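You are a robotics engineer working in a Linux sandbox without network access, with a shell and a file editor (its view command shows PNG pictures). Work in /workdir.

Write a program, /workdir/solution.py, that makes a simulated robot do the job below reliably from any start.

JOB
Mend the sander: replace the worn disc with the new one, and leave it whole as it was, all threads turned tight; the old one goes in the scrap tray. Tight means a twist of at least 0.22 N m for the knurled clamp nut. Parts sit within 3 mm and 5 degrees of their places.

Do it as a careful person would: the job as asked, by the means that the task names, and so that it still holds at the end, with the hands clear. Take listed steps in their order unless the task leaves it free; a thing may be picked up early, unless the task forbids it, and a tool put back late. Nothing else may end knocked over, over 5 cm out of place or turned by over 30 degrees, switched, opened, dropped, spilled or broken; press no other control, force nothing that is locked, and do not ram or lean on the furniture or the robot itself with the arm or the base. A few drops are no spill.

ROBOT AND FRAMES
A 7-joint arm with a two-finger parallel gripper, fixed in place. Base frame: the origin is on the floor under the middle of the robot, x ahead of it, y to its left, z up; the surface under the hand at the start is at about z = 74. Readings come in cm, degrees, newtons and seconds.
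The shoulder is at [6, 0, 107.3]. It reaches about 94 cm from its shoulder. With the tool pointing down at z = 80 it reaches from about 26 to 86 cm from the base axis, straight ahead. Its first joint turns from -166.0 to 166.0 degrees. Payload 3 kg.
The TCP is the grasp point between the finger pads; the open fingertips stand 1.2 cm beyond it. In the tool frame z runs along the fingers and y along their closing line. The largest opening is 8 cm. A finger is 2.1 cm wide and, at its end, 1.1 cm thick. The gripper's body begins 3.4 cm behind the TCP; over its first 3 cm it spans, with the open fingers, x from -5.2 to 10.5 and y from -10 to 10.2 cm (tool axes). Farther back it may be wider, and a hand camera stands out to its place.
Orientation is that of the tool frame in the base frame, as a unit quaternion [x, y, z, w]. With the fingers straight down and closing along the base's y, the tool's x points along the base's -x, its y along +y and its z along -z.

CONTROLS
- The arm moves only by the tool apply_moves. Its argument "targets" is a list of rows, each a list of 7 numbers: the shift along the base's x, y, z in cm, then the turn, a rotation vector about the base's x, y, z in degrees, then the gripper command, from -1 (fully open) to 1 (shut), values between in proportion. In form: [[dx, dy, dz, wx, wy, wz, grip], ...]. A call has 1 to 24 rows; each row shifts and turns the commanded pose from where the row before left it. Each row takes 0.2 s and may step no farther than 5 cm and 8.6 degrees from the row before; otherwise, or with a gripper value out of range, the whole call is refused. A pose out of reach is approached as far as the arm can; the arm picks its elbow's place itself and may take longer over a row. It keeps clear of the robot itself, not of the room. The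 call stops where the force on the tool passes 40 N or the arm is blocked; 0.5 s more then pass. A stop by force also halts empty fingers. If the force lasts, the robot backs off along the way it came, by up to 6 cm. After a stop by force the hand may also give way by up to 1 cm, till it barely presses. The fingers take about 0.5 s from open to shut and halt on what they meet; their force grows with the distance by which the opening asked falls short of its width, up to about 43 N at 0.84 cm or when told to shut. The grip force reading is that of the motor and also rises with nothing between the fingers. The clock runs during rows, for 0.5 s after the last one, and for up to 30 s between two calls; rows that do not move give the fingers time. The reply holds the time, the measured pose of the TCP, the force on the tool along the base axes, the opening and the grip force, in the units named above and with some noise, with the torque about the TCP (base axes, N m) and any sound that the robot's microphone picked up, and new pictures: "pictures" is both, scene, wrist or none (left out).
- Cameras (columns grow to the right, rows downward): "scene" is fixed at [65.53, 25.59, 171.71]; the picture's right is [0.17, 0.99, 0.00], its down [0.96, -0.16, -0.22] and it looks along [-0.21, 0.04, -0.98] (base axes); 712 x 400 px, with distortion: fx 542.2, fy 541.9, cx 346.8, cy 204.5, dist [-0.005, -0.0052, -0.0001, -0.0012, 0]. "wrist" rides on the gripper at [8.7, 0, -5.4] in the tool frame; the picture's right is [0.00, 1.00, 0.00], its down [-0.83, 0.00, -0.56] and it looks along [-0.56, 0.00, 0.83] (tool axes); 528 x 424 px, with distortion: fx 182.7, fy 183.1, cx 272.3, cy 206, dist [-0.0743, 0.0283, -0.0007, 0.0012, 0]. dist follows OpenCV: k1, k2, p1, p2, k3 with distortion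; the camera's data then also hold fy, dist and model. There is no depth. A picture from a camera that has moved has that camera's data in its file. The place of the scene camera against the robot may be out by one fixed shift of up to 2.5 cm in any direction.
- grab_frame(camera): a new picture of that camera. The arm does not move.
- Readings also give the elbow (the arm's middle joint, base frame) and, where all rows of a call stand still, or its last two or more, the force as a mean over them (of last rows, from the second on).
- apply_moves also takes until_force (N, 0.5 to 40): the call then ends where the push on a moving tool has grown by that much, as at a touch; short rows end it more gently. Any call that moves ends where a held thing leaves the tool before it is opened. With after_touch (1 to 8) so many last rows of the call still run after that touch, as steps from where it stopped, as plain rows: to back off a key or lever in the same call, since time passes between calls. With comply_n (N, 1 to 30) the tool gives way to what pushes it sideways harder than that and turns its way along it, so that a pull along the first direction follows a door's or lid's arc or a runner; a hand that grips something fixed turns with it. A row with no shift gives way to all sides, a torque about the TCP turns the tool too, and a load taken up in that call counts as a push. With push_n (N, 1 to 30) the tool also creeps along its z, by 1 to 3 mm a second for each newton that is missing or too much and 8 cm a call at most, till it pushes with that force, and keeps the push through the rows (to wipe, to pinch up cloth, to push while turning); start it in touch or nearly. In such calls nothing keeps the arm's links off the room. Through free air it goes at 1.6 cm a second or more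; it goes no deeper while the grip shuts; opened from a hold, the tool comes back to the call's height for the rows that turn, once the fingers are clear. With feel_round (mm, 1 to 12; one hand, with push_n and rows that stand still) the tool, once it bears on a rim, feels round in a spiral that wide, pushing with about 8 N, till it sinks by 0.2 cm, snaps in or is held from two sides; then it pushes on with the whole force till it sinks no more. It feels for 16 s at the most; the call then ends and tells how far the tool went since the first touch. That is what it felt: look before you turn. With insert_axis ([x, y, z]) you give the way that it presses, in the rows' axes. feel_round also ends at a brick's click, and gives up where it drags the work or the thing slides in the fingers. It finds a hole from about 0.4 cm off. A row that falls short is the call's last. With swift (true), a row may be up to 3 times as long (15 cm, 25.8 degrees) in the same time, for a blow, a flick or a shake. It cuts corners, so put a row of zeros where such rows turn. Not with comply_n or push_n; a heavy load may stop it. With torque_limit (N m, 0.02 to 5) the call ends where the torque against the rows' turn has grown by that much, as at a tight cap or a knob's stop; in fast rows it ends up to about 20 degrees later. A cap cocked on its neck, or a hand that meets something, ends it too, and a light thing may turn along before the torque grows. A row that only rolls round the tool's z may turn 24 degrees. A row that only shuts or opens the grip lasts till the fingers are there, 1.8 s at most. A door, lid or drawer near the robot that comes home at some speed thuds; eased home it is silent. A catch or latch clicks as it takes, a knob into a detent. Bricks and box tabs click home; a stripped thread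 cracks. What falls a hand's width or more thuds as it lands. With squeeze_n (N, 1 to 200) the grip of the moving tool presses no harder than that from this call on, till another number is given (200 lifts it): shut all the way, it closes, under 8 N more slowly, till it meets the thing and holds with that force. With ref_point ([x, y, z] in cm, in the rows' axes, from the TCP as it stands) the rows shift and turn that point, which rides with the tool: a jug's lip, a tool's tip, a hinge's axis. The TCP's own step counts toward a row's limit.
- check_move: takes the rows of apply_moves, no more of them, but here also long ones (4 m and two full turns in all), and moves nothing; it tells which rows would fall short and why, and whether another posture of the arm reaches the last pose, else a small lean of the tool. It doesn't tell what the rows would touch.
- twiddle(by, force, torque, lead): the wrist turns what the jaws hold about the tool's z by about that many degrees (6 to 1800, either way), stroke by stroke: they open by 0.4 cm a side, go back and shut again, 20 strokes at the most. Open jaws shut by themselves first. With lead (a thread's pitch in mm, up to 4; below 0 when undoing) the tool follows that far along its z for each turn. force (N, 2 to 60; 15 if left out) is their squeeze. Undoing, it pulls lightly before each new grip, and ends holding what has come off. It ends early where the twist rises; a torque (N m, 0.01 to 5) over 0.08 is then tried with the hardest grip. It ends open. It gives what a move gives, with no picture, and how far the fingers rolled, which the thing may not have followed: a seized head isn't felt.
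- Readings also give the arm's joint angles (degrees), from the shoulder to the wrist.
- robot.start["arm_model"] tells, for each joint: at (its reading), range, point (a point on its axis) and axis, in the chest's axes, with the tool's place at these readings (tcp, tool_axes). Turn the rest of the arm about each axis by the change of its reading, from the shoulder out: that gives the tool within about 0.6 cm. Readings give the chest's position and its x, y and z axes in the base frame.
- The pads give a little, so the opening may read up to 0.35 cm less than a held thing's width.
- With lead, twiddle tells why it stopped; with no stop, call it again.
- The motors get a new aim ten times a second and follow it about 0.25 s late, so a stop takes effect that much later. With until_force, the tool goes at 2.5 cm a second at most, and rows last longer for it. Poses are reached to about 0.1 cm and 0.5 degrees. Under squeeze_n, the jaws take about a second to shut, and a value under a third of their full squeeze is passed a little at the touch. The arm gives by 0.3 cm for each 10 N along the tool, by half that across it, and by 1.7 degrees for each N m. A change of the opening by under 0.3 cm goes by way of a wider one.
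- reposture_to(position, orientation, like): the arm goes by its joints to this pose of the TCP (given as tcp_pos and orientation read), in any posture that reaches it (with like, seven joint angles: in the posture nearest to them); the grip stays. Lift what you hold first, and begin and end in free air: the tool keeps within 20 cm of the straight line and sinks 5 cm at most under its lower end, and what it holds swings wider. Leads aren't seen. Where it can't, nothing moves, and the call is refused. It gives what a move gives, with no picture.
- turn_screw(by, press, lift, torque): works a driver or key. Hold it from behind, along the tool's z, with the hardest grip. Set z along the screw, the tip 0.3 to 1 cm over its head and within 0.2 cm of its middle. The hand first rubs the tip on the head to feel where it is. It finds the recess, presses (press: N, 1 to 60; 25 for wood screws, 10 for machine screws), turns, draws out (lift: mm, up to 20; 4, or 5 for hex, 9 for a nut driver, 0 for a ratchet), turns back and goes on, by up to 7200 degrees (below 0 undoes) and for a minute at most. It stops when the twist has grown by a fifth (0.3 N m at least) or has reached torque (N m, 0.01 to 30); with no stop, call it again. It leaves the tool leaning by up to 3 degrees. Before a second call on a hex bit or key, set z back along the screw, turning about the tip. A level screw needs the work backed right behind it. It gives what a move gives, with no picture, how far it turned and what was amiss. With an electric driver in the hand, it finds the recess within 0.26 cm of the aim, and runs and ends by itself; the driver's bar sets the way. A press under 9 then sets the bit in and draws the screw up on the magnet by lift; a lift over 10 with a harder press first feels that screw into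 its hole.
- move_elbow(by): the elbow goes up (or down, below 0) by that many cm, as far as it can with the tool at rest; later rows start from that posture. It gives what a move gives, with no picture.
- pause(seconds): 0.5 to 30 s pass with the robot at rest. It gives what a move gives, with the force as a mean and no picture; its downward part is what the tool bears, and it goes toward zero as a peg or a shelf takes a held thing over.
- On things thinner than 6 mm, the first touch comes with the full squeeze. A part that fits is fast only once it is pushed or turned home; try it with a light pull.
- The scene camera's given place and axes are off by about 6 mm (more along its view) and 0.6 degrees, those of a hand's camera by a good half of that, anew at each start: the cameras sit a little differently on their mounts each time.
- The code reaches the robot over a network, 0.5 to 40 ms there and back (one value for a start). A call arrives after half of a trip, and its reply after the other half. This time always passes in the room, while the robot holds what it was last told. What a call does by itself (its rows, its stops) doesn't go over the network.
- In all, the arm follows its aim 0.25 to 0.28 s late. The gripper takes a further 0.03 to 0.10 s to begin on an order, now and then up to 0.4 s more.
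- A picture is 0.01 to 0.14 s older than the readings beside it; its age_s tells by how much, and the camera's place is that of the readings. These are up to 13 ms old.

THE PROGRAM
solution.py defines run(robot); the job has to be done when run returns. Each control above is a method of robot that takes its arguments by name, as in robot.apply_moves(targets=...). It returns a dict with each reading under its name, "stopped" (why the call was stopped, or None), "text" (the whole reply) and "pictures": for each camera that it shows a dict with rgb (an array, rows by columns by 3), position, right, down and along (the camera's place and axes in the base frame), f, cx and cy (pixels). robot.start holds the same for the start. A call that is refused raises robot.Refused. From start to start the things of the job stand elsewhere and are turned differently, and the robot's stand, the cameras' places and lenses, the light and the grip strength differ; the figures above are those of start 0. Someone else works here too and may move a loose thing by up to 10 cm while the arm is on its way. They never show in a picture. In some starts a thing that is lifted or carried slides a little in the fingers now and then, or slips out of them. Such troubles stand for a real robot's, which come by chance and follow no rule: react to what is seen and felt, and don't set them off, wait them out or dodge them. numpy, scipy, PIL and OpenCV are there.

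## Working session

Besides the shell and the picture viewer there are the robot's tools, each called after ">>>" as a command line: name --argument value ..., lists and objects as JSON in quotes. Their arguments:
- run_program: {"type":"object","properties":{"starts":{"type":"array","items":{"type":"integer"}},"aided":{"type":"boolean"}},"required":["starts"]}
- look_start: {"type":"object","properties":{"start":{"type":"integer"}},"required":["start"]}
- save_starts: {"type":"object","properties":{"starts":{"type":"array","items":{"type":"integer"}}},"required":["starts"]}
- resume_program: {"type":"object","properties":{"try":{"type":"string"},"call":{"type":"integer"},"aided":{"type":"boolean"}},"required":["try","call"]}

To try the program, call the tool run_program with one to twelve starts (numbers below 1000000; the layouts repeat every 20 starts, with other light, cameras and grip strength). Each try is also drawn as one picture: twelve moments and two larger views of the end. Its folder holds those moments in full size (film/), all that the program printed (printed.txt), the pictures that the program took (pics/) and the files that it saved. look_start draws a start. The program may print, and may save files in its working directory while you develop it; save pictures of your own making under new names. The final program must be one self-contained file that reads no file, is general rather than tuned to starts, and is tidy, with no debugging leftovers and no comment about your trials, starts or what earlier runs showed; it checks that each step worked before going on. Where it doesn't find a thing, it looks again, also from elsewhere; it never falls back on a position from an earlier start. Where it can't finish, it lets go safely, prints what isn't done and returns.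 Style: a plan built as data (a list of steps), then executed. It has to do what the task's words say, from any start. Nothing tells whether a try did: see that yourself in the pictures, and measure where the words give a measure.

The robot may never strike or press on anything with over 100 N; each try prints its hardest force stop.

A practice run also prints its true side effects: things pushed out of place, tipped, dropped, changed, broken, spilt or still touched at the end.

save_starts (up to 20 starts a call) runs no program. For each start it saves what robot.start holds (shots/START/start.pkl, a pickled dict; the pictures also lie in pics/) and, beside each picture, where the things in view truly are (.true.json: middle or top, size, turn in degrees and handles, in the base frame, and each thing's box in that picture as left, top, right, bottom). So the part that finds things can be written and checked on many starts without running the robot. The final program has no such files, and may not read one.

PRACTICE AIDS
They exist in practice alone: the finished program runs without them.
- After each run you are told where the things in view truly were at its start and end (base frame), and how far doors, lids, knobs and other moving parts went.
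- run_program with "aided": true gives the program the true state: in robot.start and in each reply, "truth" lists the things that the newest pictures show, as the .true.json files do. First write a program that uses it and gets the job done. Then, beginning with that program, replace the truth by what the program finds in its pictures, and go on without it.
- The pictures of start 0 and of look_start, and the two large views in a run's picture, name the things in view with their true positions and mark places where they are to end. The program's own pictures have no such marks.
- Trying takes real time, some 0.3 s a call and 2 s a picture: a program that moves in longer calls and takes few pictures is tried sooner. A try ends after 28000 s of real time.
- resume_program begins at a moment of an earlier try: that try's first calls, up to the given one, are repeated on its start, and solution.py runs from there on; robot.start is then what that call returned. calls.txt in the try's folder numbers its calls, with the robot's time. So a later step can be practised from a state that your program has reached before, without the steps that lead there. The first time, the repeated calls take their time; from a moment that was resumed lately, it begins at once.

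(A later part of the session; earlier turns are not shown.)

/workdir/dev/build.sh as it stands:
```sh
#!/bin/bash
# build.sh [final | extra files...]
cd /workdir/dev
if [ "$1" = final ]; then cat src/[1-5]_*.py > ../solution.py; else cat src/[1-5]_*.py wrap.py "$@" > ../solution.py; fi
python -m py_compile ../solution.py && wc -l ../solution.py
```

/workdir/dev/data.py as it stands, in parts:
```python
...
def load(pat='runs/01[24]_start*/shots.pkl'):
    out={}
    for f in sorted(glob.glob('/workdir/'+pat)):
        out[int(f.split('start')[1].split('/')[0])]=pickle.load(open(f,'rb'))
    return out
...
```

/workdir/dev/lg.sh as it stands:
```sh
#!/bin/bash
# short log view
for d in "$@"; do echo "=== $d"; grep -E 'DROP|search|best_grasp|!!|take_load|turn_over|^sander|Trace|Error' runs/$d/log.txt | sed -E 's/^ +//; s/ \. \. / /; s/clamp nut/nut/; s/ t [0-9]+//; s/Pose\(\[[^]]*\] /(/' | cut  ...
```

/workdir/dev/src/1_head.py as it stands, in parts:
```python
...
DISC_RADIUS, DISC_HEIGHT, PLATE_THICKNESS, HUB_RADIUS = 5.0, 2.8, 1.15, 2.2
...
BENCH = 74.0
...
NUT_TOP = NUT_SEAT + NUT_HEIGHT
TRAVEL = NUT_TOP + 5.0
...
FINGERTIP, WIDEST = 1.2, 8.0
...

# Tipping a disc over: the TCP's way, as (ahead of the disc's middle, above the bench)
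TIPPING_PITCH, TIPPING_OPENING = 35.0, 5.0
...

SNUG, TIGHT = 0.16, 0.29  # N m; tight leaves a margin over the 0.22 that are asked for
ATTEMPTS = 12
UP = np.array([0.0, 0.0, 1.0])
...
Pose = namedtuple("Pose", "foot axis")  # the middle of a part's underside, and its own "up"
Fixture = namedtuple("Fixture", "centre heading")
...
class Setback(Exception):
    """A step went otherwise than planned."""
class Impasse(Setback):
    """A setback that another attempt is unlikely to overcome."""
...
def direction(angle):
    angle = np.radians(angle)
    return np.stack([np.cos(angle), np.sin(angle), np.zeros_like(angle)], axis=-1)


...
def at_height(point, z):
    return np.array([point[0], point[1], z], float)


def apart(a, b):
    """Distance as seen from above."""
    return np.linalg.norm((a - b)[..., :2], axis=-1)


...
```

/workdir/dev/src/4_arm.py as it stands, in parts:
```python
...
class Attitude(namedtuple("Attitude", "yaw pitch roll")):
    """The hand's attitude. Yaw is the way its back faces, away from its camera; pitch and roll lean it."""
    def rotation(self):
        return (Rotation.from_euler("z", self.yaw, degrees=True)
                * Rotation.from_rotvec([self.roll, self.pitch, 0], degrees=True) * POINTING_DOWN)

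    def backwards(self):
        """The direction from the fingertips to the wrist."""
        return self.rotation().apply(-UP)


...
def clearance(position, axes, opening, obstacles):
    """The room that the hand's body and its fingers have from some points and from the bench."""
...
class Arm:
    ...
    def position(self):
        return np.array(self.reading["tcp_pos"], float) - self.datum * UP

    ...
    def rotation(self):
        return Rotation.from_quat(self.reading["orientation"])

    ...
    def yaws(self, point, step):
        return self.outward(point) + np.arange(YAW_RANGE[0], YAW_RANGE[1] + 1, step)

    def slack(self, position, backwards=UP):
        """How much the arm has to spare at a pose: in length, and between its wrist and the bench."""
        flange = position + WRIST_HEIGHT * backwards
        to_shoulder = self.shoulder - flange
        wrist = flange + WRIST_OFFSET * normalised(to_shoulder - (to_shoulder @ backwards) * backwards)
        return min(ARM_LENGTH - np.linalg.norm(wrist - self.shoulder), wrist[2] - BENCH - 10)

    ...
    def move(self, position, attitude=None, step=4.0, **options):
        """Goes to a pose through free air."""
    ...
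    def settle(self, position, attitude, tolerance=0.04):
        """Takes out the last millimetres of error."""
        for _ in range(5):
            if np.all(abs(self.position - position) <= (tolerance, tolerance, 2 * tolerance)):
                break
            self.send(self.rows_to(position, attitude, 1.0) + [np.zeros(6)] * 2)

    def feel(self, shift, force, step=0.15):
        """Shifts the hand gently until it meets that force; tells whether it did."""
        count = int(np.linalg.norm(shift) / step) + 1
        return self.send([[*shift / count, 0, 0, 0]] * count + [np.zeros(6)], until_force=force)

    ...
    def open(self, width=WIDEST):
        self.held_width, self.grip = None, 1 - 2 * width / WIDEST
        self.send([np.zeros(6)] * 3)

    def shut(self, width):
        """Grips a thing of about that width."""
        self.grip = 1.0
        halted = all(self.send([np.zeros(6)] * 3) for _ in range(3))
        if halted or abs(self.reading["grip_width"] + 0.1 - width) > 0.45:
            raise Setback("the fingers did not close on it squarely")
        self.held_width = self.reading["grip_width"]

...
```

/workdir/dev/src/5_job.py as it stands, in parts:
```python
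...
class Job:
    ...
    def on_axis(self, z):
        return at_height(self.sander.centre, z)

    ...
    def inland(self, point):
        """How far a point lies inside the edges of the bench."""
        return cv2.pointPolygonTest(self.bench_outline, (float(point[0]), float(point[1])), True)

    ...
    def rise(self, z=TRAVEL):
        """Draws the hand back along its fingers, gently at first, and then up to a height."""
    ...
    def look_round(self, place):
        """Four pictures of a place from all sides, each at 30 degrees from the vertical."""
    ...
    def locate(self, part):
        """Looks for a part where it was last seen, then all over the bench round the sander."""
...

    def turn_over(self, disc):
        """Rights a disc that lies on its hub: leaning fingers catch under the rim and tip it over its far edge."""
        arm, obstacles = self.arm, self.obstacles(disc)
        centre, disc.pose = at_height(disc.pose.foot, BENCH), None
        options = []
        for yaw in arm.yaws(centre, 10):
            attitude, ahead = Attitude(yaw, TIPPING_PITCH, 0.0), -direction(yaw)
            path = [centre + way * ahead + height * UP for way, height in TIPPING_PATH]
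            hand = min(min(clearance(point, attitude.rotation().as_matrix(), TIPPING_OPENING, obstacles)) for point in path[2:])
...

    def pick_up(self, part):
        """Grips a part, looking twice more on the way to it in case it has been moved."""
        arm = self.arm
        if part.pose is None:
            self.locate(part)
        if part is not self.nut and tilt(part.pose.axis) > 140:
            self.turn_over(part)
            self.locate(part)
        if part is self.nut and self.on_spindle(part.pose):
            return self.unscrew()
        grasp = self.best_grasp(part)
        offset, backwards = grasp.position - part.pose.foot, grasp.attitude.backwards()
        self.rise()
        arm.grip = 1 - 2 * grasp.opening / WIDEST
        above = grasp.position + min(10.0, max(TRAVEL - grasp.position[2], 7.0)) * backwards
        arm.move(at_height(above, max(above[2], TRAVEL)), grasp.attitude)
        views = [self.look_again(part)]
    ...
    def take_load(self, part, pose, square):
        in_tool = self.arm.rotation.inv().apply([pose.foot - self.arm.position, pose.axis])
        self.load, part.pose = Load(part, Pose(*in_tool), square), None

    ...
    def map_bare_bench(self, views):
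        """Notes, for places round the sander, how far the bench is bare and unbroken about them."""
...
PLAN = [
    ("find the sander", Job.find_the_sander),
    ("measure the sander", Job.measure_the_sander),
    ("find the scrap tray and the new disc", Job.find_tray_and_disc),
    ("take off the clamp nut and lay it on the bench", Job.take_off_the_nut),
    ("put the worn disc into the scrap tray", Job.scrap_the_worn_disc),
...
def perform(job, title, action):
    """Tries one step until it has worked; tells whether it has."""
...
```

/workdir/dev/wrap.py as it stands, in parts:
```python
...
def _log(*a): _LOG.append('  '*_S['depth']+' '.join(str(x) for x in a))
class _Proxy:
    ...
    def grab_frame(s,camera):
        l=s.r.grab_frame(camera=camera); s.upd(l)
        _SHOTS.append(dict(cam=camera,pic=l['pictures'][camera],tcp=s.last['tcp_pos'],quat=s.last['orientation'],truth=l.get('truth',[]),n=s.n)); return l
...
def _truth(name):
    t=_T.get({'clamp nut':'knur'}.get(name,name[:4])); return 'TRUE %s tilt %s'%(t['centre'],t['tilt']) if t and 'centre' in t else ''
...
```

```bash
cd /workdir/dev/src; cat ../ed.py; cp -r /workdir/dev/src /workdir/dev/src_bak_027; python - <<'E'
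exec(open('../ed.py').read())
import re
s=open('1_head.py').read()
a=s.index("# Tipping a disc over"); b=s.index("SNUG, TIGHT")
s=s[:a]+'''# Scooping up a disc: the hand's roll and the TCP's way, as (ahead of the disc's middle, above the bench)
SCOOP_ROLL, SCOOP_PATH = 36.0, ((-3.6, 4.1), (-1.3, 4.1), (1.6, 8.6))

'''+s[b:]
open('1_head.py','w').write(s)
s=open('5_job.py').read()
a=s.index("    def turn_over("); b=s.index("    def pick_up(")
s=s[:a]+'''    def scoop_up(self, disc):
        """Grips a disc that lies on its hub: the hand leans, and its lower finger lifts the rim up to the other."""
        arm, obstacles = self.arm, self.obstacles(disc)
        centre, disc.pose = at_height(disc.pose.foot, BENCH), None
        options = []
        for yaw, side in ((yaw, side) for yaw in arm.yaws(centre, 10) for side in (-1, 1)):
            attitude, ahead = Attitude(yaw, 0.0, side * SCOOP_ROLL), direction(yaw + side * 90)
            path = [centre + way * ahead + height * UP for way, height in SCOOP_PATH]
            hand = min(min(clearance(point + UP, attitude.rotation().as_matrix(), WIDEST, obstacles)) for point in path)
            reach = min(arm.slack(point, attitude.backwards()) for point in (*path, at_height(path[0], TRAVEL)))
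            room = apart(obstacles, centre + 3 * ahead).min() - DISC_RADIUS
            if hand > 0.5 and reach > 1.5:
                options.append((min(room, 2) + min(reach, 8) / 4 + min(self.inland(centre + 8 * ahead), 8) / 4, attitude, path))
        if not options:
            raise Impasse(f"there is no room for the hand beside the {disc.name}")
        _, attitude, (beside, under, raised) = max(options, key=lambda option: option[0])
        self.rise()
        arm.grip = -1.0
        arm.move(at_height(beside, TRAVEL), attitude)
        arm.move(beside + 3.5 * UP, attitude, step=2.5)
        arm.feel(-4.1 * UP, force=3)
        error = (arm.position[2] + 0.1 - beside[2]) * UP
        if error[2] > 0.5:
            raise Setback(f"the fingers met something beside the {disc.name}")
        arm.settle(beside + error, attitude)
        if any(arm.feel(point + error - arm.position, force=8, step=0.4) for point in (under, raised)):
            raise Setback(f"the {disc.name} does not give way")
        for width in (6.0, 4.0, 2.5):
            arm.open(width)
        arm.shut(PLATE_THICKNESS)
        axis = arm.rotation.apply([0, -np.sign(attitude.roll), 0])
        self.take_load(disc, Pose(arm.position - DISC_RADIUS * attitude.backwards() - disc.middle * axis, axis), square=False)

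'''+s[b:]
s=s.replace('''            self.turn_over(part)
            self.locate(part)
''','''            return self.scoop_up(part)
''')
open('5_job.py','w').write(s)
E
sed -i 's/turn_over/scoop_up/' ../wrap.py ../lg.sh
cd /workdir; cat > dev/x6.py <<'E'
_left={'new disc':1}
def HOOK(job,place,att):
    n=job.load.part.name; c=job.sander.centre
    if _left.get(n) and job.load.square and apart(place,c)<1:
        _S['px'].drop=lambda q: apart(q,c)<0.35 and q[2]>89.5; _left[n]-=1
def _peek(name):
    f=getattr(Arm,name)
    def g(s,*a,**k):
        r=f(s,*a,**k)
        if abs(s.attitude.roll)>30:
            _S['px'].grab_frame('wrist'); _log('peek',name,s.position,'w',s.reading['grip_width'],_truth('new disc'))
        return r
    setattr(Arm,name,g)
for _n in ('feel','open','shut'): _peek(_n)
E
dev/build.sh x6.py
```

```text
def sub(f,a,b):
    s=open(f).read(); assert a in s,(f,a); open(f,'w').write(s.replace(a,b))
def between(f,a,b,new):
    s=open(f).read(); i=s.index(a); j=s.index(b,i) if b else len(s); open(f,'w').write(s[:i]+new+s[j:])
1310 ../solution.py
```

>>> run_program --starts '[42,38]' --aided true

```text
start 42: the program ran to its end; ended at 858 s after 572 calls; force stops 0; side effects: head disc worn was dropped, not set down; picture: runs/028_start42/film.png
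truly, at the start (base frame, cm): new disc middle [34.0, 50.3, 75.4], turned -169.0 degrees; knurled clamp nut middle [48.8, 43.1, 87.1], turned -45.0 degrees; worn disc middle [48.8, 43.1, 84.8], turned -45.0 degrees; scrap tray top [62.2, 28.3, 74.4], turned -45.0 degrees
truly, at the end (base frame, cm): new disc middle [48.8, 43.1, 84.8], turned 168.0 degrees; knurled clamp nut middle [48.8, 43.1, 87.1], turned 151.0 degrees; worn disc middle [63.4, 31.4, 75.8], turned -171.0 degrees; scrap tray top [62.7, 27.8, 74.4], turned -45.0 degrees; scrap tray middle [62.7, 27.8, 77.0], turned -45.0 degrees
While trying to put the worn disc into the scrap tray: it slipped out of the fingers.
While trying to fit the new disc: it slipped out of the fingers.
While trying to fit the new disc: it slipped out of the fingers.
While trying to fit the new disc: the new disc is not where it was.
Done: the new disc is on, the nut is tight and the worn disc is in the scrap tray.

start 38: the program ran to its end; ended at 682 s after 381 calls; force stops 0; side effects: none; picture: runs/028_start38/film.png
truly, at the start (base frame, cm): new disc middle [48.1, 60.1, 75.4], turned 55.0 degrees; knurled clamp nut middle [55.9, 43.1, 87.1], turned -45.0 degrees; worn disc middle [55.9, 43.1, 84.8], turned -45.0 degrees; scrap tray top [69.3, 28.3, 74.4], turned -45.0 degrees; scrap tray middle [69.3, 28.3, 77.0], turned -45.0 degrees
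truly, at the end (base frame, cm): new disc middle [55.8, 43.2, 84.8], turned 10.0 degrees; knurled clamp nut middle [55.9, 43.1, 87.1], turned 40.0 degrees; worn disc middle [69.4, 28.3, 75.8], turned -88.0 degrees; scrap tray top [69.3, 28.3, 74.4], turned -45.0 degrees; scrap tray middle [69.3, 28.3, 77.0], turned -45.0 degrees
While trying to fit the new disc: it slipped out of the fingers.
Done: the new disc is on, the nut is tight and the worn disc is in the scrap tray.
```

```bash
cd /workdir; dev/lg.sh 028_start42 028_start38; grep -E "peek|twist|heard|!!" runs/028_start42/log.txt | cut -c1-200; echo; grep -E "peek|twist|heard|!!" runs/028_start38/log.txt | cut -c1-200
```

```text
=== 028_start42
sander Fixture(centre=array([48.79, 43.12,  0.  ]), heading=np.float64(314.0)) tray Fixture(centre=array([62.25, 28.05, 74.  ]), heading=np.float64(13
take_load nut (tilt 0 az 0) #91 w 3.22 f 30 TRUE [48.7, 43.1, 88.5] tilt 0
best_grasp worn disc #99 -> ([48.79 43.12 86.15],(90.21,0.00,0),7.00,4.40,0.00)
take_load worn disc (tilt 0 az 0) #109 w 4.20 f 30 TRUE [48.8, 43.1, 84.8] tilt 0
carry_to [62.25 28.05 74.  ] (44.43,0.00,0.00) #109 !! it slipped out of the fingers
search [62.34 27.95 91.86] 18 #123 -> (0.79,(tilt 175 az -82)) centre [63.51 31.45 75.56] TRUE [63.4, 31.4, 75.8] tilt 180
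search [63.5  31.52 76.38] 18 #131 -> (0.69,(tilt 174 az 72)) centre [63.5  31.43 75.56] TRUE [63.4, 31.4, 75.8] tilt 180
best_grasp new disc #131 -> ([34.04 50.37 76.75],(15.89,0.00,0),7.00,4.40,0.00)
take_load new disc (tilt 0 az 0) #140 w 4.28 f 30 TRUE [34.0, 50.2, 75.4] tilt 0
carry_to [48.79 43.12  0.  ] (15.63,0.00,0.00) #140 !! it slipped out of the fingers
DROP at [48.8  43.11 91.98] [48.75, 43.06, 96.7]
search [48.75 43.06 96.69] 18 #152 -> (0.86,(tilt 18 az 132)) centre [38.84 46.46 76.69] TRUE [38.7, 46.3, 76.4] tilt 13
search [39.01 46.27 75.91] 18 #160 -> (0.90,(tilt 13 az 126)) centre [38.81 46.32 76.3 ] TRUE [38.7, 46.3, 76.4] tilt 13
best_grasp new disc #160 -> ([38.63 46.57 77.62],(-20.62,-16.00,-8),7.00,4.40,3.29)
take_load new disc (tilt 13 az 126) #168 w 4.27 f 30 TRUE [38.7, 46.3, 76.4] tilt 12
lay_down [28.85 63.1  74.  ] -24.91 #168 !! it slipped out of the fingers
carry_to [28.85 63.1  74.  ] (-24.91,0.00,0.00) #168 !! it slipped out of the fingers
pick_up new disc #173 !! the new disc is not where it was
search [38.01 47.14 80.53] 18 #181 -> (0.93,(tilt 11 az 118)) centre [37.7  47.61 76.09] TRUE [37.6, 47.6, 76.2] tilt 10
best_grasp new disc #181 -> ([37.58 47.83 77.42],(-28.89,0.00,0),7.00,4.40,10.91)
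search [37.77 47.45 75.28] 18 #197 -> (0.92,(tilt 3 az 101)) centre [35.95 57.07 75.43] TRUE [35.8, 57.0, 75.4] tilt 0
search [35.95 57.04 74.6 ] 18 #205 -> (0.89,(tilt 0 az 105)) centre [35.92 56.99 75.21] TRUE [35.8, 57.0, 75.4] tilt 0
best_grasp new disc #205 -> ([35.92 56.99 76.75],(117.30,0.00,0),7.00,4.40,0.00)
take_load new disc (tilt 0 az 0) #217 w 4.28 f 30 TRUE [35.9, 57.0, 75.4] tilt 0
best_grasp nut #229 -> ([44.91 61.04 75.6 ],(102.48,0.00,0),5.60,3.30,45.00)
take_load nut (tilt 0 az 0) #237 w 3.34 f 30 TRUE [44.9, 61.0, 74.9] tilt 0
=== 028_start38
sander Fixture(centre=array([55.85, 43.14,  0.  ]), heading=np.float64(316.0)) tray Fixture(centre=array([69.44, 28.34, 74.  ]), heading=np.float64(13
take_load nut (tilt 0 az 0) #101 w 3.27 f 37 TRUE [55.8, 43.2, 88.6] tilt 0
best_grasp worn disc #109 -> ([55.85 43.14 86.15],(85.87,0.00,0),7.00,4.40,0.00)
take_load worn disc (tilt 0 az 0) #117 w 4.25 f 37 TRUE [55.8, 43.2, 84.8] tilt 0
search [69.45 28.27 74.98] 18 #136 -> (0.80,(tilt 4 az -153)) centre [69.28 28.43 75.58] TRUE [69.4, 28.3, 75.8] tilt 0
best_grasp new disc #136 -> ([48.12 60.46 76.75],(100.13,0.00,0),7.00,4.40,0.00)
take_load new disc (tilt 0 az 0) #146 w 4.18 f 37 TRUE [48.1, 60.1, 75.4] tilt 0
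carry_to [55.85 43.14  0.  ] (99.98,0.00,0.00) #146 !! it slipped out of the fingers
DROP at [55.84 43.11 91.95] [55.72, 42.97, 96.52]
search [55.72 42.97 96.52] 18 #158 -> (0.92,(tilt 6 az 107)) centre [47.58 53.1  75.71] TRUE [47.6, 52.9, 75.4] tilt 0
search [47.6  53.01 74.89] 18 #166 -> (0.93,(tilt 1 az -90)) centre [47.55 53.   75.31] TRUE [47.6, 52.9, 75.4] tilt 0
best_grasp new disc #166 -> ([47.55 53.02 76.75],(-33.09,0.00,0),7.00,4.40,0.00)
take_load new disc (tilt 0 az 0) #179 w 4.20 f 37 TRUE [47.6, 53.0, 75.4] tilt 0
best_grasp nut #193 -> ([43.79 35.41 75.6 ],(48.14,0.00,0),5.60,3.30,45.00)
take_load nut (tilt 0 az 0) #202 w 3.30 f 37 TRUE [43.7, 35.5, 74.9] tilt 0
carry_to [62.25 28.05 74.  ] (44.43,0.00,0.00) #109 t 226 !! it slipped out of the fingers
carry_to [48.79 43.12  0.  ] (15.63,0.00,0.00) #140 t 278 !! it slipped out of the fingers
lay_down [28.85 63.1  74.  ] -24.91 #168 t 328 !! it slipped out of the fingers
  carry_to [28.85 63.1  74.  ] (-24.91,0.00,0.00) #168 t 328 !! it slipped out of the fingers
pick_up new disc #173 t 337 !! the new disc is not where it was
twist #307 t 636 -> -0.01
twist #323 t 653 -> 0.13
twist #340 t 668 -> 0.13
twist #347 t 674 -> 0.16
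twist #352 t 678 -> 0.20
twist #357 t 682 -> 0.25
twist #362 t 686 -> 0.20
twist #367 t 690 -> 0.20
twist #372 t 694 -> 0.24
twist #377 t 697 -> 0.13
twist #382 t 701 -> 0.16
twist #387 t 705 -> 0.14
twist #405 t 721 -> 0.08
twist #410 t 724 -> 0.21
twist #415 t 728 -> 0.17
twist #420 t 732 -> 0.21
twist #425 t 736 -> 0.27
twist #430 t 740 -> 0.17
twist #436 t 745 -> 0.18
twist #455 t 762 -> 0.20
twist #460 t 766 -> 0.19
twist #465 t 770 -> 0.17
twist #470 t 774 -> 0.27
twist #475 t 777 -> 0.25
twist #480 t 781 -> 0.14
twist #486 t 786 -> 0.14
twist #492 t 791 -> 0.15
twist #507 t 805 -> 0.15
twist #512 t 809 -> 0.21
twist #517 t 812 -> 0.26
twist #522 t 816 -> 0.27
twist #527 t 820 -> 0.22
twist #532 t 824 -> 0.29
twist #552 t 841 -> -0.01
twist #557 t 845 -> 0.24
twist #562 t 849 -> 0.28

carry_to [55.85 43.14  0.  ] (99.98,0.00,0.00) #146 t 290 !! it slipped out of the fingers
twist #279 t 592 -> 0.00
twist #301 t 615 -> 0.20
twist #306 t 619 -> 0.24
twist #311 t 623 -> 0.26
twist #316 t 626 -> 0.22
twist #321 t 631 -> 0.26
twist #326 t 635 -> 0.21
twist #331 t 639 -> 0.24
twist #337 t 643 -> 0.21
twist #343 t 648 -> 0.17
twist #361 t 664 -> 0.23
twist #366 t 668 -> 0.30
twist #371 t 671 -> 0.34
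```

View /workdir/runs/028_start42/film.png

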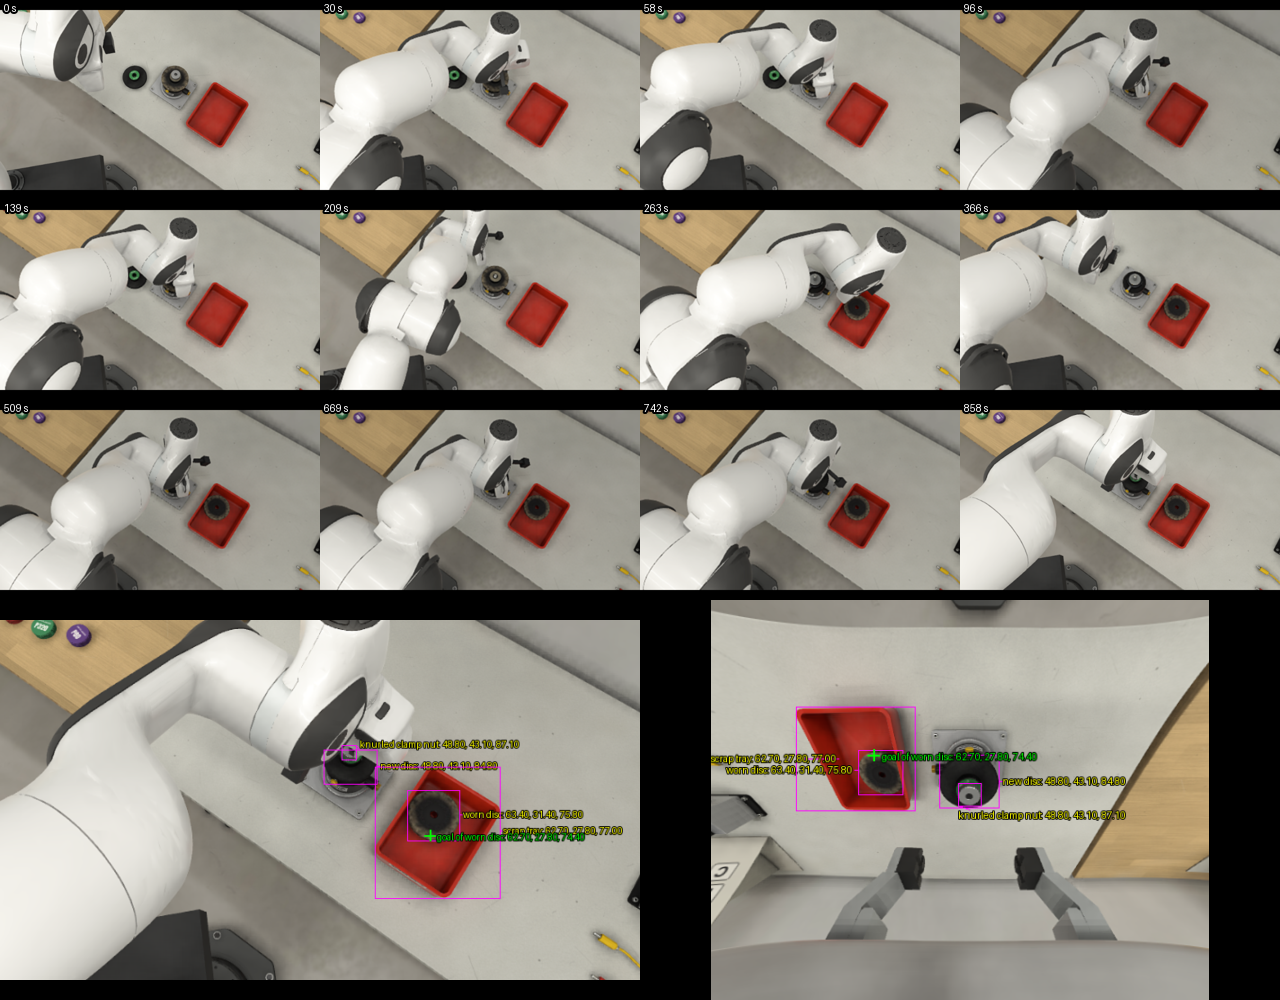

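```bash
cd /workdir; grep -n -B3 -A12 "carry_to \[62.25" runs/028_start42/log.txt | cut -c1-220 | head -40; sed -n 108,118p runs/028_start42/calls.txt | cut -c1-250; echo; for d in runs/02[45]_*; do echo $d $(grep -m1 -o " f [0-9]*" $d/log.txt) slips $(grep -c slipped $d/printed.txt) twist $(grep twist $d/log.txt | sed -E 's/.*-> //' | tr '\n' ' '); done
```

```text
32-  confirm . . #101 t 217 -> Pose([48.81 42.92 83.4 ] tilt 0 az 0) centre [48.81 42.92 84.8 ] TRUE [48.8, 43.1, 84.8] tilt 0
33-  confirm . . #103 t 218 -> Pose([48.84 42.92 83.4 ] tilt 0 az 0) centre [48.84 42.92 84.8 ] TRUE [48.8, 43.1, 84.8] tilt 0
34-  take_load worn disc Pose([48.79 43.12 83.4 ] tilt 0 az 0) #109 t 226 w 4.20 f 30 TRUE [48.8, 43.1, 84.8] tilt 0
35:carry_to [62.25 28.05 74.  ] (44.43,0.00,0.00) #109 t 226 !! it slipped out of the fingers
36-  #112 t 232.7 [62.34, 27.95, 91.87] w 0.0 F [-0.6, -0.1, 0.3] T 0.0 stopped in row 10: the held thing left the tool; t []
37-make_safe #112 t 233
38-locate worn disc #115 t 236
39-  search . . [62.34 27.95 91.86] 18 #123 t 249 -> (0.79,Pose([63.5  31.56 76.96] tilt 175 az -82)) centre [63.51 31.45 75.56] TRUE [63.4, 31.4, 75.8] tilt 180
40-  search . . [63.5  31.52 76.38] 18 #131 t 263 -> (0.69,Pose([63.45 31.28 76.95] tilt 174 az 72)) centre [63.5  31.43 75.56] TRUE [63.4, 31.4, 75.8] tilt 180
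41-  fit_tray 4 [62.25 28.05 74.  ] -> (array([62.72, 27.43, 74.  ]), np.float64(135.1))
42-== fit the new disc #131
43-pick_up new disc #131 t 263
44-  best_grasp new disc #131 t 263 -> ([34.04 50.37 76.75],(15.89,0.00,0),7.00,4.40,0.00)
45-  confirm . . #133 t 270 -> Pose([34.07 50.27 74.  ] tilt 0 az 0) centre [34.07 50.27 75.4 ] TRUE [34.0, 50.3, 75.4] tilt 0
46-  confirm . . #135 t 271 -> Pose([34.01 50.39 74.  ] tilt 0 az 0) centre [34.01 50.39 75.4 ] TRUE [34.0, 50.3, 75.4] tilt 0
47-  take_load new disc Pose([34.13 50.25 74.  ] tilt 0 az 0) #140 t 278 w 4.28 f 30 TRUE [34.0, 50.2, 75.4] tilt 0
108 225.2 s apply_moves
109 226.5 s apply_moves
110 228.9 s apply_moves
111 230.0 s apply_moves
112 232.7 s apply_moves
113 234.0 s apply_moves
114 235.3 s apply_moves
115 236.2 s apply_moves
116 239.7 s apply_moves
117 239.7 s grab_frame
118 242.9 s apply_moves

runs/024_start42 slips 0 twist
runs/025_start48 f 32 slips 0 twist -0.01 0.06 0.08 0.17 0.21 0.25 0.25 0.27 0.25 0.21 0.21 0.12 0.08 0.11 0.17 0.30
runs/025_start49 f 43 slips 0 twist 0.00 0.22 0.20 0.25 0.31
runs/025_start50 f 32 slips 1 twist -0.00 0.16 0.20 0.25 0.29 0.26 0.20 0.29 0.20 0.25 0.17 0.29 0.27 0.39
runs/025_start51 f 39 slips 0 twist 0.00 0.17 0.17 0.27 0.29 0.33
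runs/025_start52 f 35 slips 0 twist 0.01 0.17 0.20 0.27 0.28 0.27 0.26 0.23 0.22 0.12 0.27 0.28 0.28 0.27 0.20 0.20 0.24 0.21 0.23 0.33
runs/025_start53 f 30 slips 2 twist -0.01 0.12 0.19 0.22 0.22 0.21 0.28 0.24 0.13 0.20 0.32
runs/025_start54 f 40 slips 0 twist -0.01 0.13 0.24 0.21 0.23 0.18 0.15 0.15 0.14 0.06 0.19 0.29
runs/025_start55 f 40 slips 2 twist -0.01 0.11 0.18 0.19 0.19 0.26 0.38
runs/025_start56 f 34 slips 0 twist -0.01 0.13 0.15 0.17 0.16 0.20 0.21 0.27 0.28 0.27 0.26 0.25 0.20 0.17 0.14 0.27 0.23 0.28 0.22 0.23 0.21 0.23 0.15 0.14 0.20 0.29 0.34
runs/025_start57 f 30 slips 0 twist -0.01 0.11 0.18 0.18 0.21 0.25 0.21 0.25 0.21 0.18 0.04 0.22 0.21 0.23 0.19 0.23 0.18 0.15 0.21 0.16 0.33
runs/025_start58 f 34 slips 0 twist 0.00 0.20 0.14 0.21 0.21 0.30 0.32
runs/025_start59 f 37 slips 0 twist -0.01 0.13 0.14 0.20 0.24 0.26 0.28 0.30grep: runs/024_start42/log.txt: No such file or directory
grep: runs/024_start42/log.txt: No such file or directory
```

```bash
cd /workdir; for d in runs/0*; do if [ -f $d/log.txt ]; then grep -E "held thing|slipped" $d/log.txt | grep -E "^ *#" | sed -E "s|^ *|$(basename $d) |" | cut -c1-130; fi; done | head -80
```

```text
015_start21 #174 t 339.9 [38.25, 70.35, 78.73] w 0.03 F [-0.5, -0.5, 0.1] T 0.02 stopped in row 7: the held thing left the tool; t
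015_start21 #215 t 411.7 [34.21, 52.85, 89.99] w 0.03 F [0.2, -1.0, 0.4] T 0.01 stopped in row 7: the held thing left the tool; th
019_start27 #94 t 203.8 [48.88, 43.23, 90.68] w 0.0 F [-0.2, 0.6, 0.1] T -0.05 stopped in row 5: the held thing left the tool; th 
023_start39 #139 t 288.6 [32.94, 49.08, 91.84] w 0.01 F [-0.6, -0.3, -0.3] T 0.02 stopped in row 6: the held thing left the tool; 
023_start40 #140 t 290.4 [48.73, 47.28, 79.27] w 0.0 F [0.0, -0.4, 1.4] T -0.03 stopped in row 9: the held thing left the tool; th
023_start40 #162 t 330.6 [48.53, 47.25, 91.84] w 0.01 F [0.4, 0.3, 0.3] T 0.01 stopped in row 6: the held thing left the tool; th 
023_start40 #193 t 378.2 [49.7, 48.29, 92.07] w 0.0 F [0.1, -0.3, 0.6] T 0.03 stopped in row 6: the held thing left the tool; th [
023_start40 #245 t 466.9 [35.93, 38.17, 90.68] w 0.0 F [0.6, 0.1, 0.1] T 0.02 stopped in row 6: the held thing left the tool; th [
023_start47 #166 t 333.4 [28.72, 45.04, 78.55] w 0.02 F [0.7, -0.2, -0.1] T 0.02 stopped in row 9: the held thing left the tool; t
025_start53 #181 t 373.1 [34.79, 51.13, 91.98] w 0.01 F [0.0, 0.0, -0.8] T -0.02 stopped in row 6: the held thing left the tool; t
025_start55 #157 t 323.1 [68.04, -0.91, 78.54] w 0.0 F [-0.6, 1.2, 0.5] T -0.02 stopped in row 9: the held thing left the tool; th
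025_start55 #178 t 372.6 [67.8, -0.63, 90.79] w 0.01 F [-0.1, 1.0, -0.5] T 0.0 stopped in row 6: the held thing left the tool; th 
026_start41 #189 t 384.0 [42.48, 51.5, 80.56] w 0.0 F [0.6, 0.2, -0.1] T 0.05 stopped in row 9: the held thing left the tool; th [
027_start42 #115 t 235.2 [48.85, 43.3, 92.06] w 0.0 F [0.0, -0.1, 0.1] T 0.01 stopped in row 3: the held thing left the tool; th [
028_start42 #112 t 232.7 [62.34, 27.95, 91.87] w 0.0 F [-0.6, -0.1, 0.3] T 0.0 stopped in row 10: the held thing left the tool; t 
028_start42 #169 t 331.1 [38.01, 47.14, 80.54] w 0.02 F [0.3, 0.5, -0.3] T -0.01 stopped in row 9: the held thing left the tool; t
```

```bash
cd /workdir; for s in 36 38 45; do grep -E "^sander|lay_down" runs/027_start$s/log.txt | cut -c1-330 | head -3; grep -n "DROP" runs/027_start$s/log.txt; done; sed -n 138,150p runs/027_start36/calls.txt
cat > dev/x7.py <<'E'
# resume with the new disc lying upside down
_CASES={36:((52.34,32.52),(66.06,17.32),(61.7,56.3)),38:((55.85,43.16),(69.43,28.21),(73.3,47.7)),45:((52.32,39.6),(65.9,24.54),(54.7,63.6))}
def _peek(name):
    f=getattr(Arm,name)
    def g(s,*a,**k):
        r=f(s,*a,**k)
        if abs(s.attitude.roll)>15:
            _S['px'].grab_frame('wrist'); _log('peek',name,s.position,'w',s.reading['grip_width'],_truth('new disc'))
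        return r
    setattr(Arm,name,g)
for _n in ('feel','open','shut'): _peek(_n)
def _run(robot):
    job=Job(robot); _S['job']=job; arm=job.arm
    c,t,d=min(_CASES.values(),key=lambda x: np.linalg.norm(np.array(x[0])-arm.position[:2]))
    job.sander=Fixture(np.array([*c,0.]),314.); job.tray=Fixture(np.array([*t,74.]),135.)
    job.map_bare_bench(job.look_round(job.on_axis(NUT_TOP)))
    job.nut.last_seen=job.on_axis(BENCH)
    job.locate(job.nut)
    job.new.last_seen=np.array([*d,75.])
    perform(job,'fit',Job.fit_the_new_disc)
E
dev/build.sh x7.py
```

```text
sander Fixture(centre=array([52.34, 32.52,  0.  ]), heading=np.float64(314.0)) tray Fixture(centre=array([66.06, 17.32, 74.  ]), heading=np.float64(134.95179692782716)) mount [ 0.21  0.21 -0.2  -0.11 -0.38  0.21] datum 0.009999999999990905 TRUE [52.3, 32.5, 84.8] tilt 0
lay_down [66.3  46.49 74.  ] 162.63 #95 t 200
lay_down [66.06 17.32 74.  ] 44.95 #116 t 241
49:  DROP at [52.4  32.52 91.95] [52.53, 32.59, 96.7]
sander Fixture(centre=array([55.85, 43.16,  0.  ]), heading=np.float64(314.0)) tray Fixture(centre=array([69.43, 28.21, 74.  ]), heading=np.float64(133.94136833214822)) mount [ 0.15  0.06  1.02  0.32 -0.25 -0.05] datum 0.01999999999999602 TRUE [55.9, 43.1, 84.8] tilt 0
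lay_down [41.82 37.22 74.  ] 31.10 #105 t 207
lay_down [69.43 28.21 74.  ] 43.94 #129 t 250
49:  DROP at [55.82 43.15 91.97] [56.03, 43.22, 96.45]
sander Fixture(centre=array([52.32, 39.6 ,  0.  ]), heading=np.float64(316.0)) tray Fixture(centre=array([65.9 , 24.54, 74.  ]), heading=np.float64(134.70647716026386)) mount [-0.09  0.03  0.01  0.06  0.04  0.24] datum 0.009999999999990905 TRUE [52.3, 39.6, 84.8] tilt 0
lay_down [52.36 55.57 74.  ] 235.16 #92 t 194
lay_down [65.9  24.54 74.  ] 44.71 #113 t 236
49:  DROP at [52.36 39.62 91.95] [52.36, 39.66, 96.58]
138 287.9 s apply_moves
139 289.3 s apply_moves
140 291.6 s apply_moves
141 293.4 s apply_moves
142 297.7 s apply_moves
143 298.9 s apply_moves
144 300.2 s apply_moves
145 304.2 s apply_moves
146 304.2 s grab_frame
147 307.4 s apply_moves
148 307.4 s grab_frame
149 310.6 s apply_moves
150 310.6 s grab_frame
1316 ../solution.py
```

>>> resume_program --try "027_start36" --call 144 --aided true

```text
start 36: the program ran to its end; ended at 693 s after 189 calls; force stops 0; side effects: none; picture: runs/029_start36/film.png
truly, at the start (base frame, cm): new disc middle [53.8, 50.9, 75.4], turned -175.0 degrees; knurled clamp nut middle [52.3, 32.5, 87.1], turned -45.0 degrees; worn disc middle [52.3, 32.5, 84.8], turned -45.0 degrees; scrap tray top [65.8, 17.7, 74.4], turned -45.0 degrees
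truly, at the end (base frame, cm): new disc middle [52.3, 32.6, 84.8], turned 118.0 degrees; knurled clamp nut middle [66.2, 47.0, 74.9], turned -55.0 degrees; worn disc middle [66.1, 17.2, 75.8], turned -80.0 degrees; scrap tray top [65.8, 17.7, 74.4], turned -45.0 degrees; scrap tray middle [65.8, 17.7, 77.0], turned -45.0 degrees
While trying to fit: the new disc does not sit on its flange.
While trying to fit: the new disc does not sit on its flange.
While trying to fit: the new disc does not sit on its flange.
```

```bash
cd /workdir; cut -c1-200 runs/029_start36/log.txt | head -90
```

```text
locate clamp nut #8 t 311
  search . . [52.34 32.52 74.  ] 18 #16 t 322 -> (0.54,Pose([66.62 46.17 76.16] tilt 152 az 172)) centre [66.2  46.23 75.37] TRUE [66.6, 46.6, 74.9] tilt 0
  search . . [66.2  46.23 75.37] 18 #24 t 346 -> (0.54,Pose([52.3  32.47 83.18] tilt 138 az -123)) centre [51.97 31.97 82.51] TRUE [66.6, 46.6, 74.9] tilt 0
  search . . [52.34 32.52 88.  ] 18 #32 t 369 -> (0.52,Pose([65.88 44.92 77.74] tilt 151 az 170)) centre [65.45 45.   76.96] TRUE [66.6, 46.6, 74.9] tilt 0
  search . . [65.45 45.   76.96] 18 #40 t 392 -> (0.57,Pose([52.35 32.67 83.22] tilt 135 az -118)) centre [52.05 32.11 82.58] TRUE [66.6, 46.6, 74.9] tilt 0
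  fit_tray 4 [66.06 17.32 74.  ] -> None
== fit #40
pick_up new disc #40 t 392
  locate new disc #40 t 392
    search . . [61.7 56.3 75. ] 18 #48 t 416 -> (0.80,Pose([71.99 45.43 74.85] tilt 12 az -16)) centre [72.28 45.35 76.21] TRUE [72.3, 45.3, 76.3] tilt 12
    search . . [72.11 45.39 75.41] 18 #56 t 430 -> (0.83,Pose([72.08 45.35 74.76] tilt 11 az -28)) centre [72.32 45.22 76.13] TRUE [72.3, 45.3, 76.3] tilt 12
    fit_tray 4 [66.06 17.32 74.  ] -> None
  best_grasp new disc #56 t 430 -> ([72.55 45.1  77.46],(-10.54,0.00,8),7.00,4.40,10.32)
  confirm . . #58 t 436 -> Pose([71.97 45.06 74.76] tilt 11 az -28) centre [72.21 44.93 76.13] TRUE [72.3, 45.3, 76.3] tilt 12
  confirm . . #60 t 438 -> Pose([71.92 45.06 74.76] tilt 11 az -28) centre [72.16 44.93 76.13] TRUE [72.3, 45.3, 76.3] tilt 12
  take_load new disc Pose([71.92 45.06 74.76] tilt 11 az -28) #68 t 449 w 4.30 f 42 TRUE [72.1, 45.1, 76.3] tilt 12
free_spot #68 t 449 -> ([38.34 26.52 74.  ],4.35)
lay_down [38.34 26.52 74.  ] 4.35 #68 t 449
  carry_to [38.34 26.52 74.  ] (4.35,0.00,0.00) #68 t 449
  #75 t 466.9 [38.64, 26.8, 77.32] w 4.3 F [0.3, -0.9, -0.3] T 0.0 stopped in row 4: the force on the tool changed by []
pick_up new disc #78 t 472
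  best_grasp new disc #78 t 472 -> ([38.24 26.5  76.75],(44.42,0.00,0),7.00,4.40,0.00)
  confirm . . #80 t 475 -> Pose([38.59 26.45 74.  ] tilt 0 az 0) centre [38.59 26.45 75.4 ] TRUE [38.4, 26.8, 75.4] tilt 0
  confirm . . #82 t 477 -> Pose([38.47 26.41 74.  ] tilt 0 az 0) centre [38.47 26.41 75.4 ] TRUE [38.4, 26.8, 75.4] tilt 0
  take_load new disc Pose([38.48 26.41 74.  ] tilt 0 az 0) #89 t 487 w 4.18 f 42 TRUE [38.6, 26.5, 75.4] tilt 0
carry_to [52.34 32.52  0.  ] (44.16,0.00,0.00) #89 t 487
#94 t 498.6 [52.31, 32.61, 88.6] w 4.18 F [-0.6, -0.1, -0.2] T -0.02 stopped in row 19: the force on the tool changed b []
confirm . . #99 t 523 -> Pose([52.4  32.11 83.4 ] tilt 0 az 0) centre [52.4  32.11 84.8 ] TRUE [52.3, 32.5, 84.8] tilt 0
make_safe #99 t 523
pick_up new disc #100 t 525
  locate new disc #100 t 525
    search . . [52.34 32.52 83.98] 18 #108 t 538 -> (0.66,Pose([52.33 32.45 83.09] tilt 1 az -98)) centre [52.33 32.43 84.49] TRUE [52.3, 32.5, 84.8] tilt 0
    fit_tray 4 [66.06 17.32 74.  ] -> (array([65.82, 17.35, 74.  ]), np.float64(134.9))
  best_grasp new disc #108 t 538 -> ([52.34 32.52 85.84],(80.06,0.00,0),7.00,4.40,0.00)
  confirm . . #110 t 546 -> Pose([52.67 32.38 83.09] tilt 0 az 0) centre [52.67 32.38 84.49] TRUE [52.3, 32.5, 84.8] tilt 0
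  confirm . . #112 t 547 -> Pose([52.75 32.19 83.09] tilt 0 az 0) centre [52.75 32.19 84.49] TRUE [52.3, 32.5, 84.8] tilt 0
  take_load new disc Pose([52.34 32.52 83.09] tilt 0 az 0) #119 t 557 w 4.27 f 42 TRUE [52.4, 32.5, 84.8] tilt 0
carry_to [52.34 32.52  0.  ] (80.18,0.00,0.00) #119 t 557
#127 t 572.4 [52.31, 32.59, 85.92] w 4.27 F [-0.3, -1.0, 1.4] T 0.0 stopped in row 9: the force on the tool changed by []
confirm . . #131 t 577 -> Pose([52.62 32.24 83.4 ] tilt 0 az 0) centre [52.62 32.24 84.8 ] TRUE [52.3, 32.6, 84.8] tilt 0
make_safe #131 t 577
pick_up new disc #132 t 579
  locate new disc #132 t 579
    search . . [52.34 32.52 83.98] 18 #140 t 592 -> (0.65,Pose([52.32 32.53 83.08] tilt 0 az -54)) centre [52.33 32.52 84.48] TRUE [52.3, 32.6, 84.8] tilt 0
    fit_tray 4 [65.82 17.35 74.  ] -> (array([65.85, 17.38, 74.  ]), np.float64(134.6))
  best_grasp new disc #140 t 592 -> ([52.34 32.52 85.83],(80.06,0.00,0),7.00,4.40,0.00)
  confirm . . #142 t 601 -> Pose([52.64 32.42 83.08] tilt 0 az 0) centre [52.64 32.42 84.48] TRUE [52.3, 32.6, 84.8] tilt 0
  confirm . . #144 t 602 -> Pose([52.7  32.36 83.08] tilt 0 az 0) centre [52.7  32.36 84.48] TRUE [52.3, 32.6, 84.8] tilt 0
  take_load new disc Pose([52.34 32.52 83.08] tilt 0 az 0) #148 t 608 w 4.27 f 42 TRUE [52.3, 32.6, 84.8] tilt 0
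carry_to [52.34 32.52  0.  ] (80.18,0.00,0.00) #148 t 608
#158 t 625.9 [52.39, 32.5, 85.91] w 4.27 F [0.2, -0.7, 0.4] T 0.02 stopped in row 9: the force on the tool changed by []
confirm . . #162 t 631 -> Pose([52.63 32.15 83.4 ] tilt 0 az 0) centre [52.63 32.15 84.8 ] TRUE [52.4, 32.5, 84.8] tilt 0
make_safe #162 t 631
pick_up new disc #163 t 632
  locate new disc #163 t 632
    search . . [52.34 32.52 83.98] 18 #171 t 646 -> (0.65,Pose([52.36 32.49 83.09] tilt 0 az 167)) centre [52.35 32.5  84.49] TRUE [52.4, 32.5, 84.8] tilt 0
    fit_tray 4 [65.85 17.38 74.  ] -> (array([65.86, 17.39, 74.  ]), np.float64(134.9))
  best_grasp new disc #171 t 646 -> ([52.34 32.52 85.84],(80.06,0.00,0),7.00,4.40,0.00)
  confirm . . #173 t 654 -> Pose([52.68 32.35 83.09] tilt 0 az 0) centre [52.68 32.35 84.49] TRUE [52.4, 32.5, 84.8] tilt 0
  confirm . . #175 t 655 -> Pose([52.69 32.33 83.09] tilt 0 az 0) centre [52.69 32.33 84.49] TRUE [52.4, 32.5, 84.8] tilt 0
  take_load new disc Pose([52.34 32.52 83.09] tilt 0 az 0) #180 t 663 w 4.26 f 42 TRUE [52.3, 32.6, 84.8] tilt 0
carry_to [52.34 32.52  0.  ] (80.10,0.00,0.00) #180 t 663
#184 t 672.4 [52.37, 32.49, 87.83] w 4.26 F [-0.8, 0.0, -1.4] T 0.0 stopped in row 23: the force on the tool changed b []
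#185 t 688.3 [52.31, 32.53, 85.92] w 4.28 F [1.2, -0.3, -0.4] T -0.02 stopped in row 6: it sank and bears again, or is h []
confirm . . #189 t 693 -> Pose([52.54 32.21 83.4 ] tilt 0 az 0) centre [52.54 32.21 84.8 ] TRUE [52.3, 32.6, 84.8] tilt 0
```

```bash
cd /workdir; cat > dev/x6.py <<'E'
_left={'new disc':5}
def HOOK(job,place,att):
    n=job.load.part.name; c=job.sander.centre
    if _left.get(n) and job.load.square and apart(place,c)<1:
        _S['px'].drop=lambda q: apart(q,c)<0.35 and q[2]>89.5; _left[n]-=1
def _peek(name):
    f=getattr(Arm,name)
    def g(s,*a,**k):
        try: return f(s,*a,**k)
        finally:
          if abs(s.attitude.roll)>20:
            if abs(s.attitude.roll)>30: _left['new disc']=0
            _S['px'].grab_frame('wrist'); _log('peek',name,s.position,'w',s.reading['grip_width'],_truth('new disc'))
    setattr(Arm,name,g)
for _n in ('feel','open','shut'): _peek(_n)
del PLAN[6:]
E
dev/build.sh x6.py
```

```text
1312 ../solution.py
```

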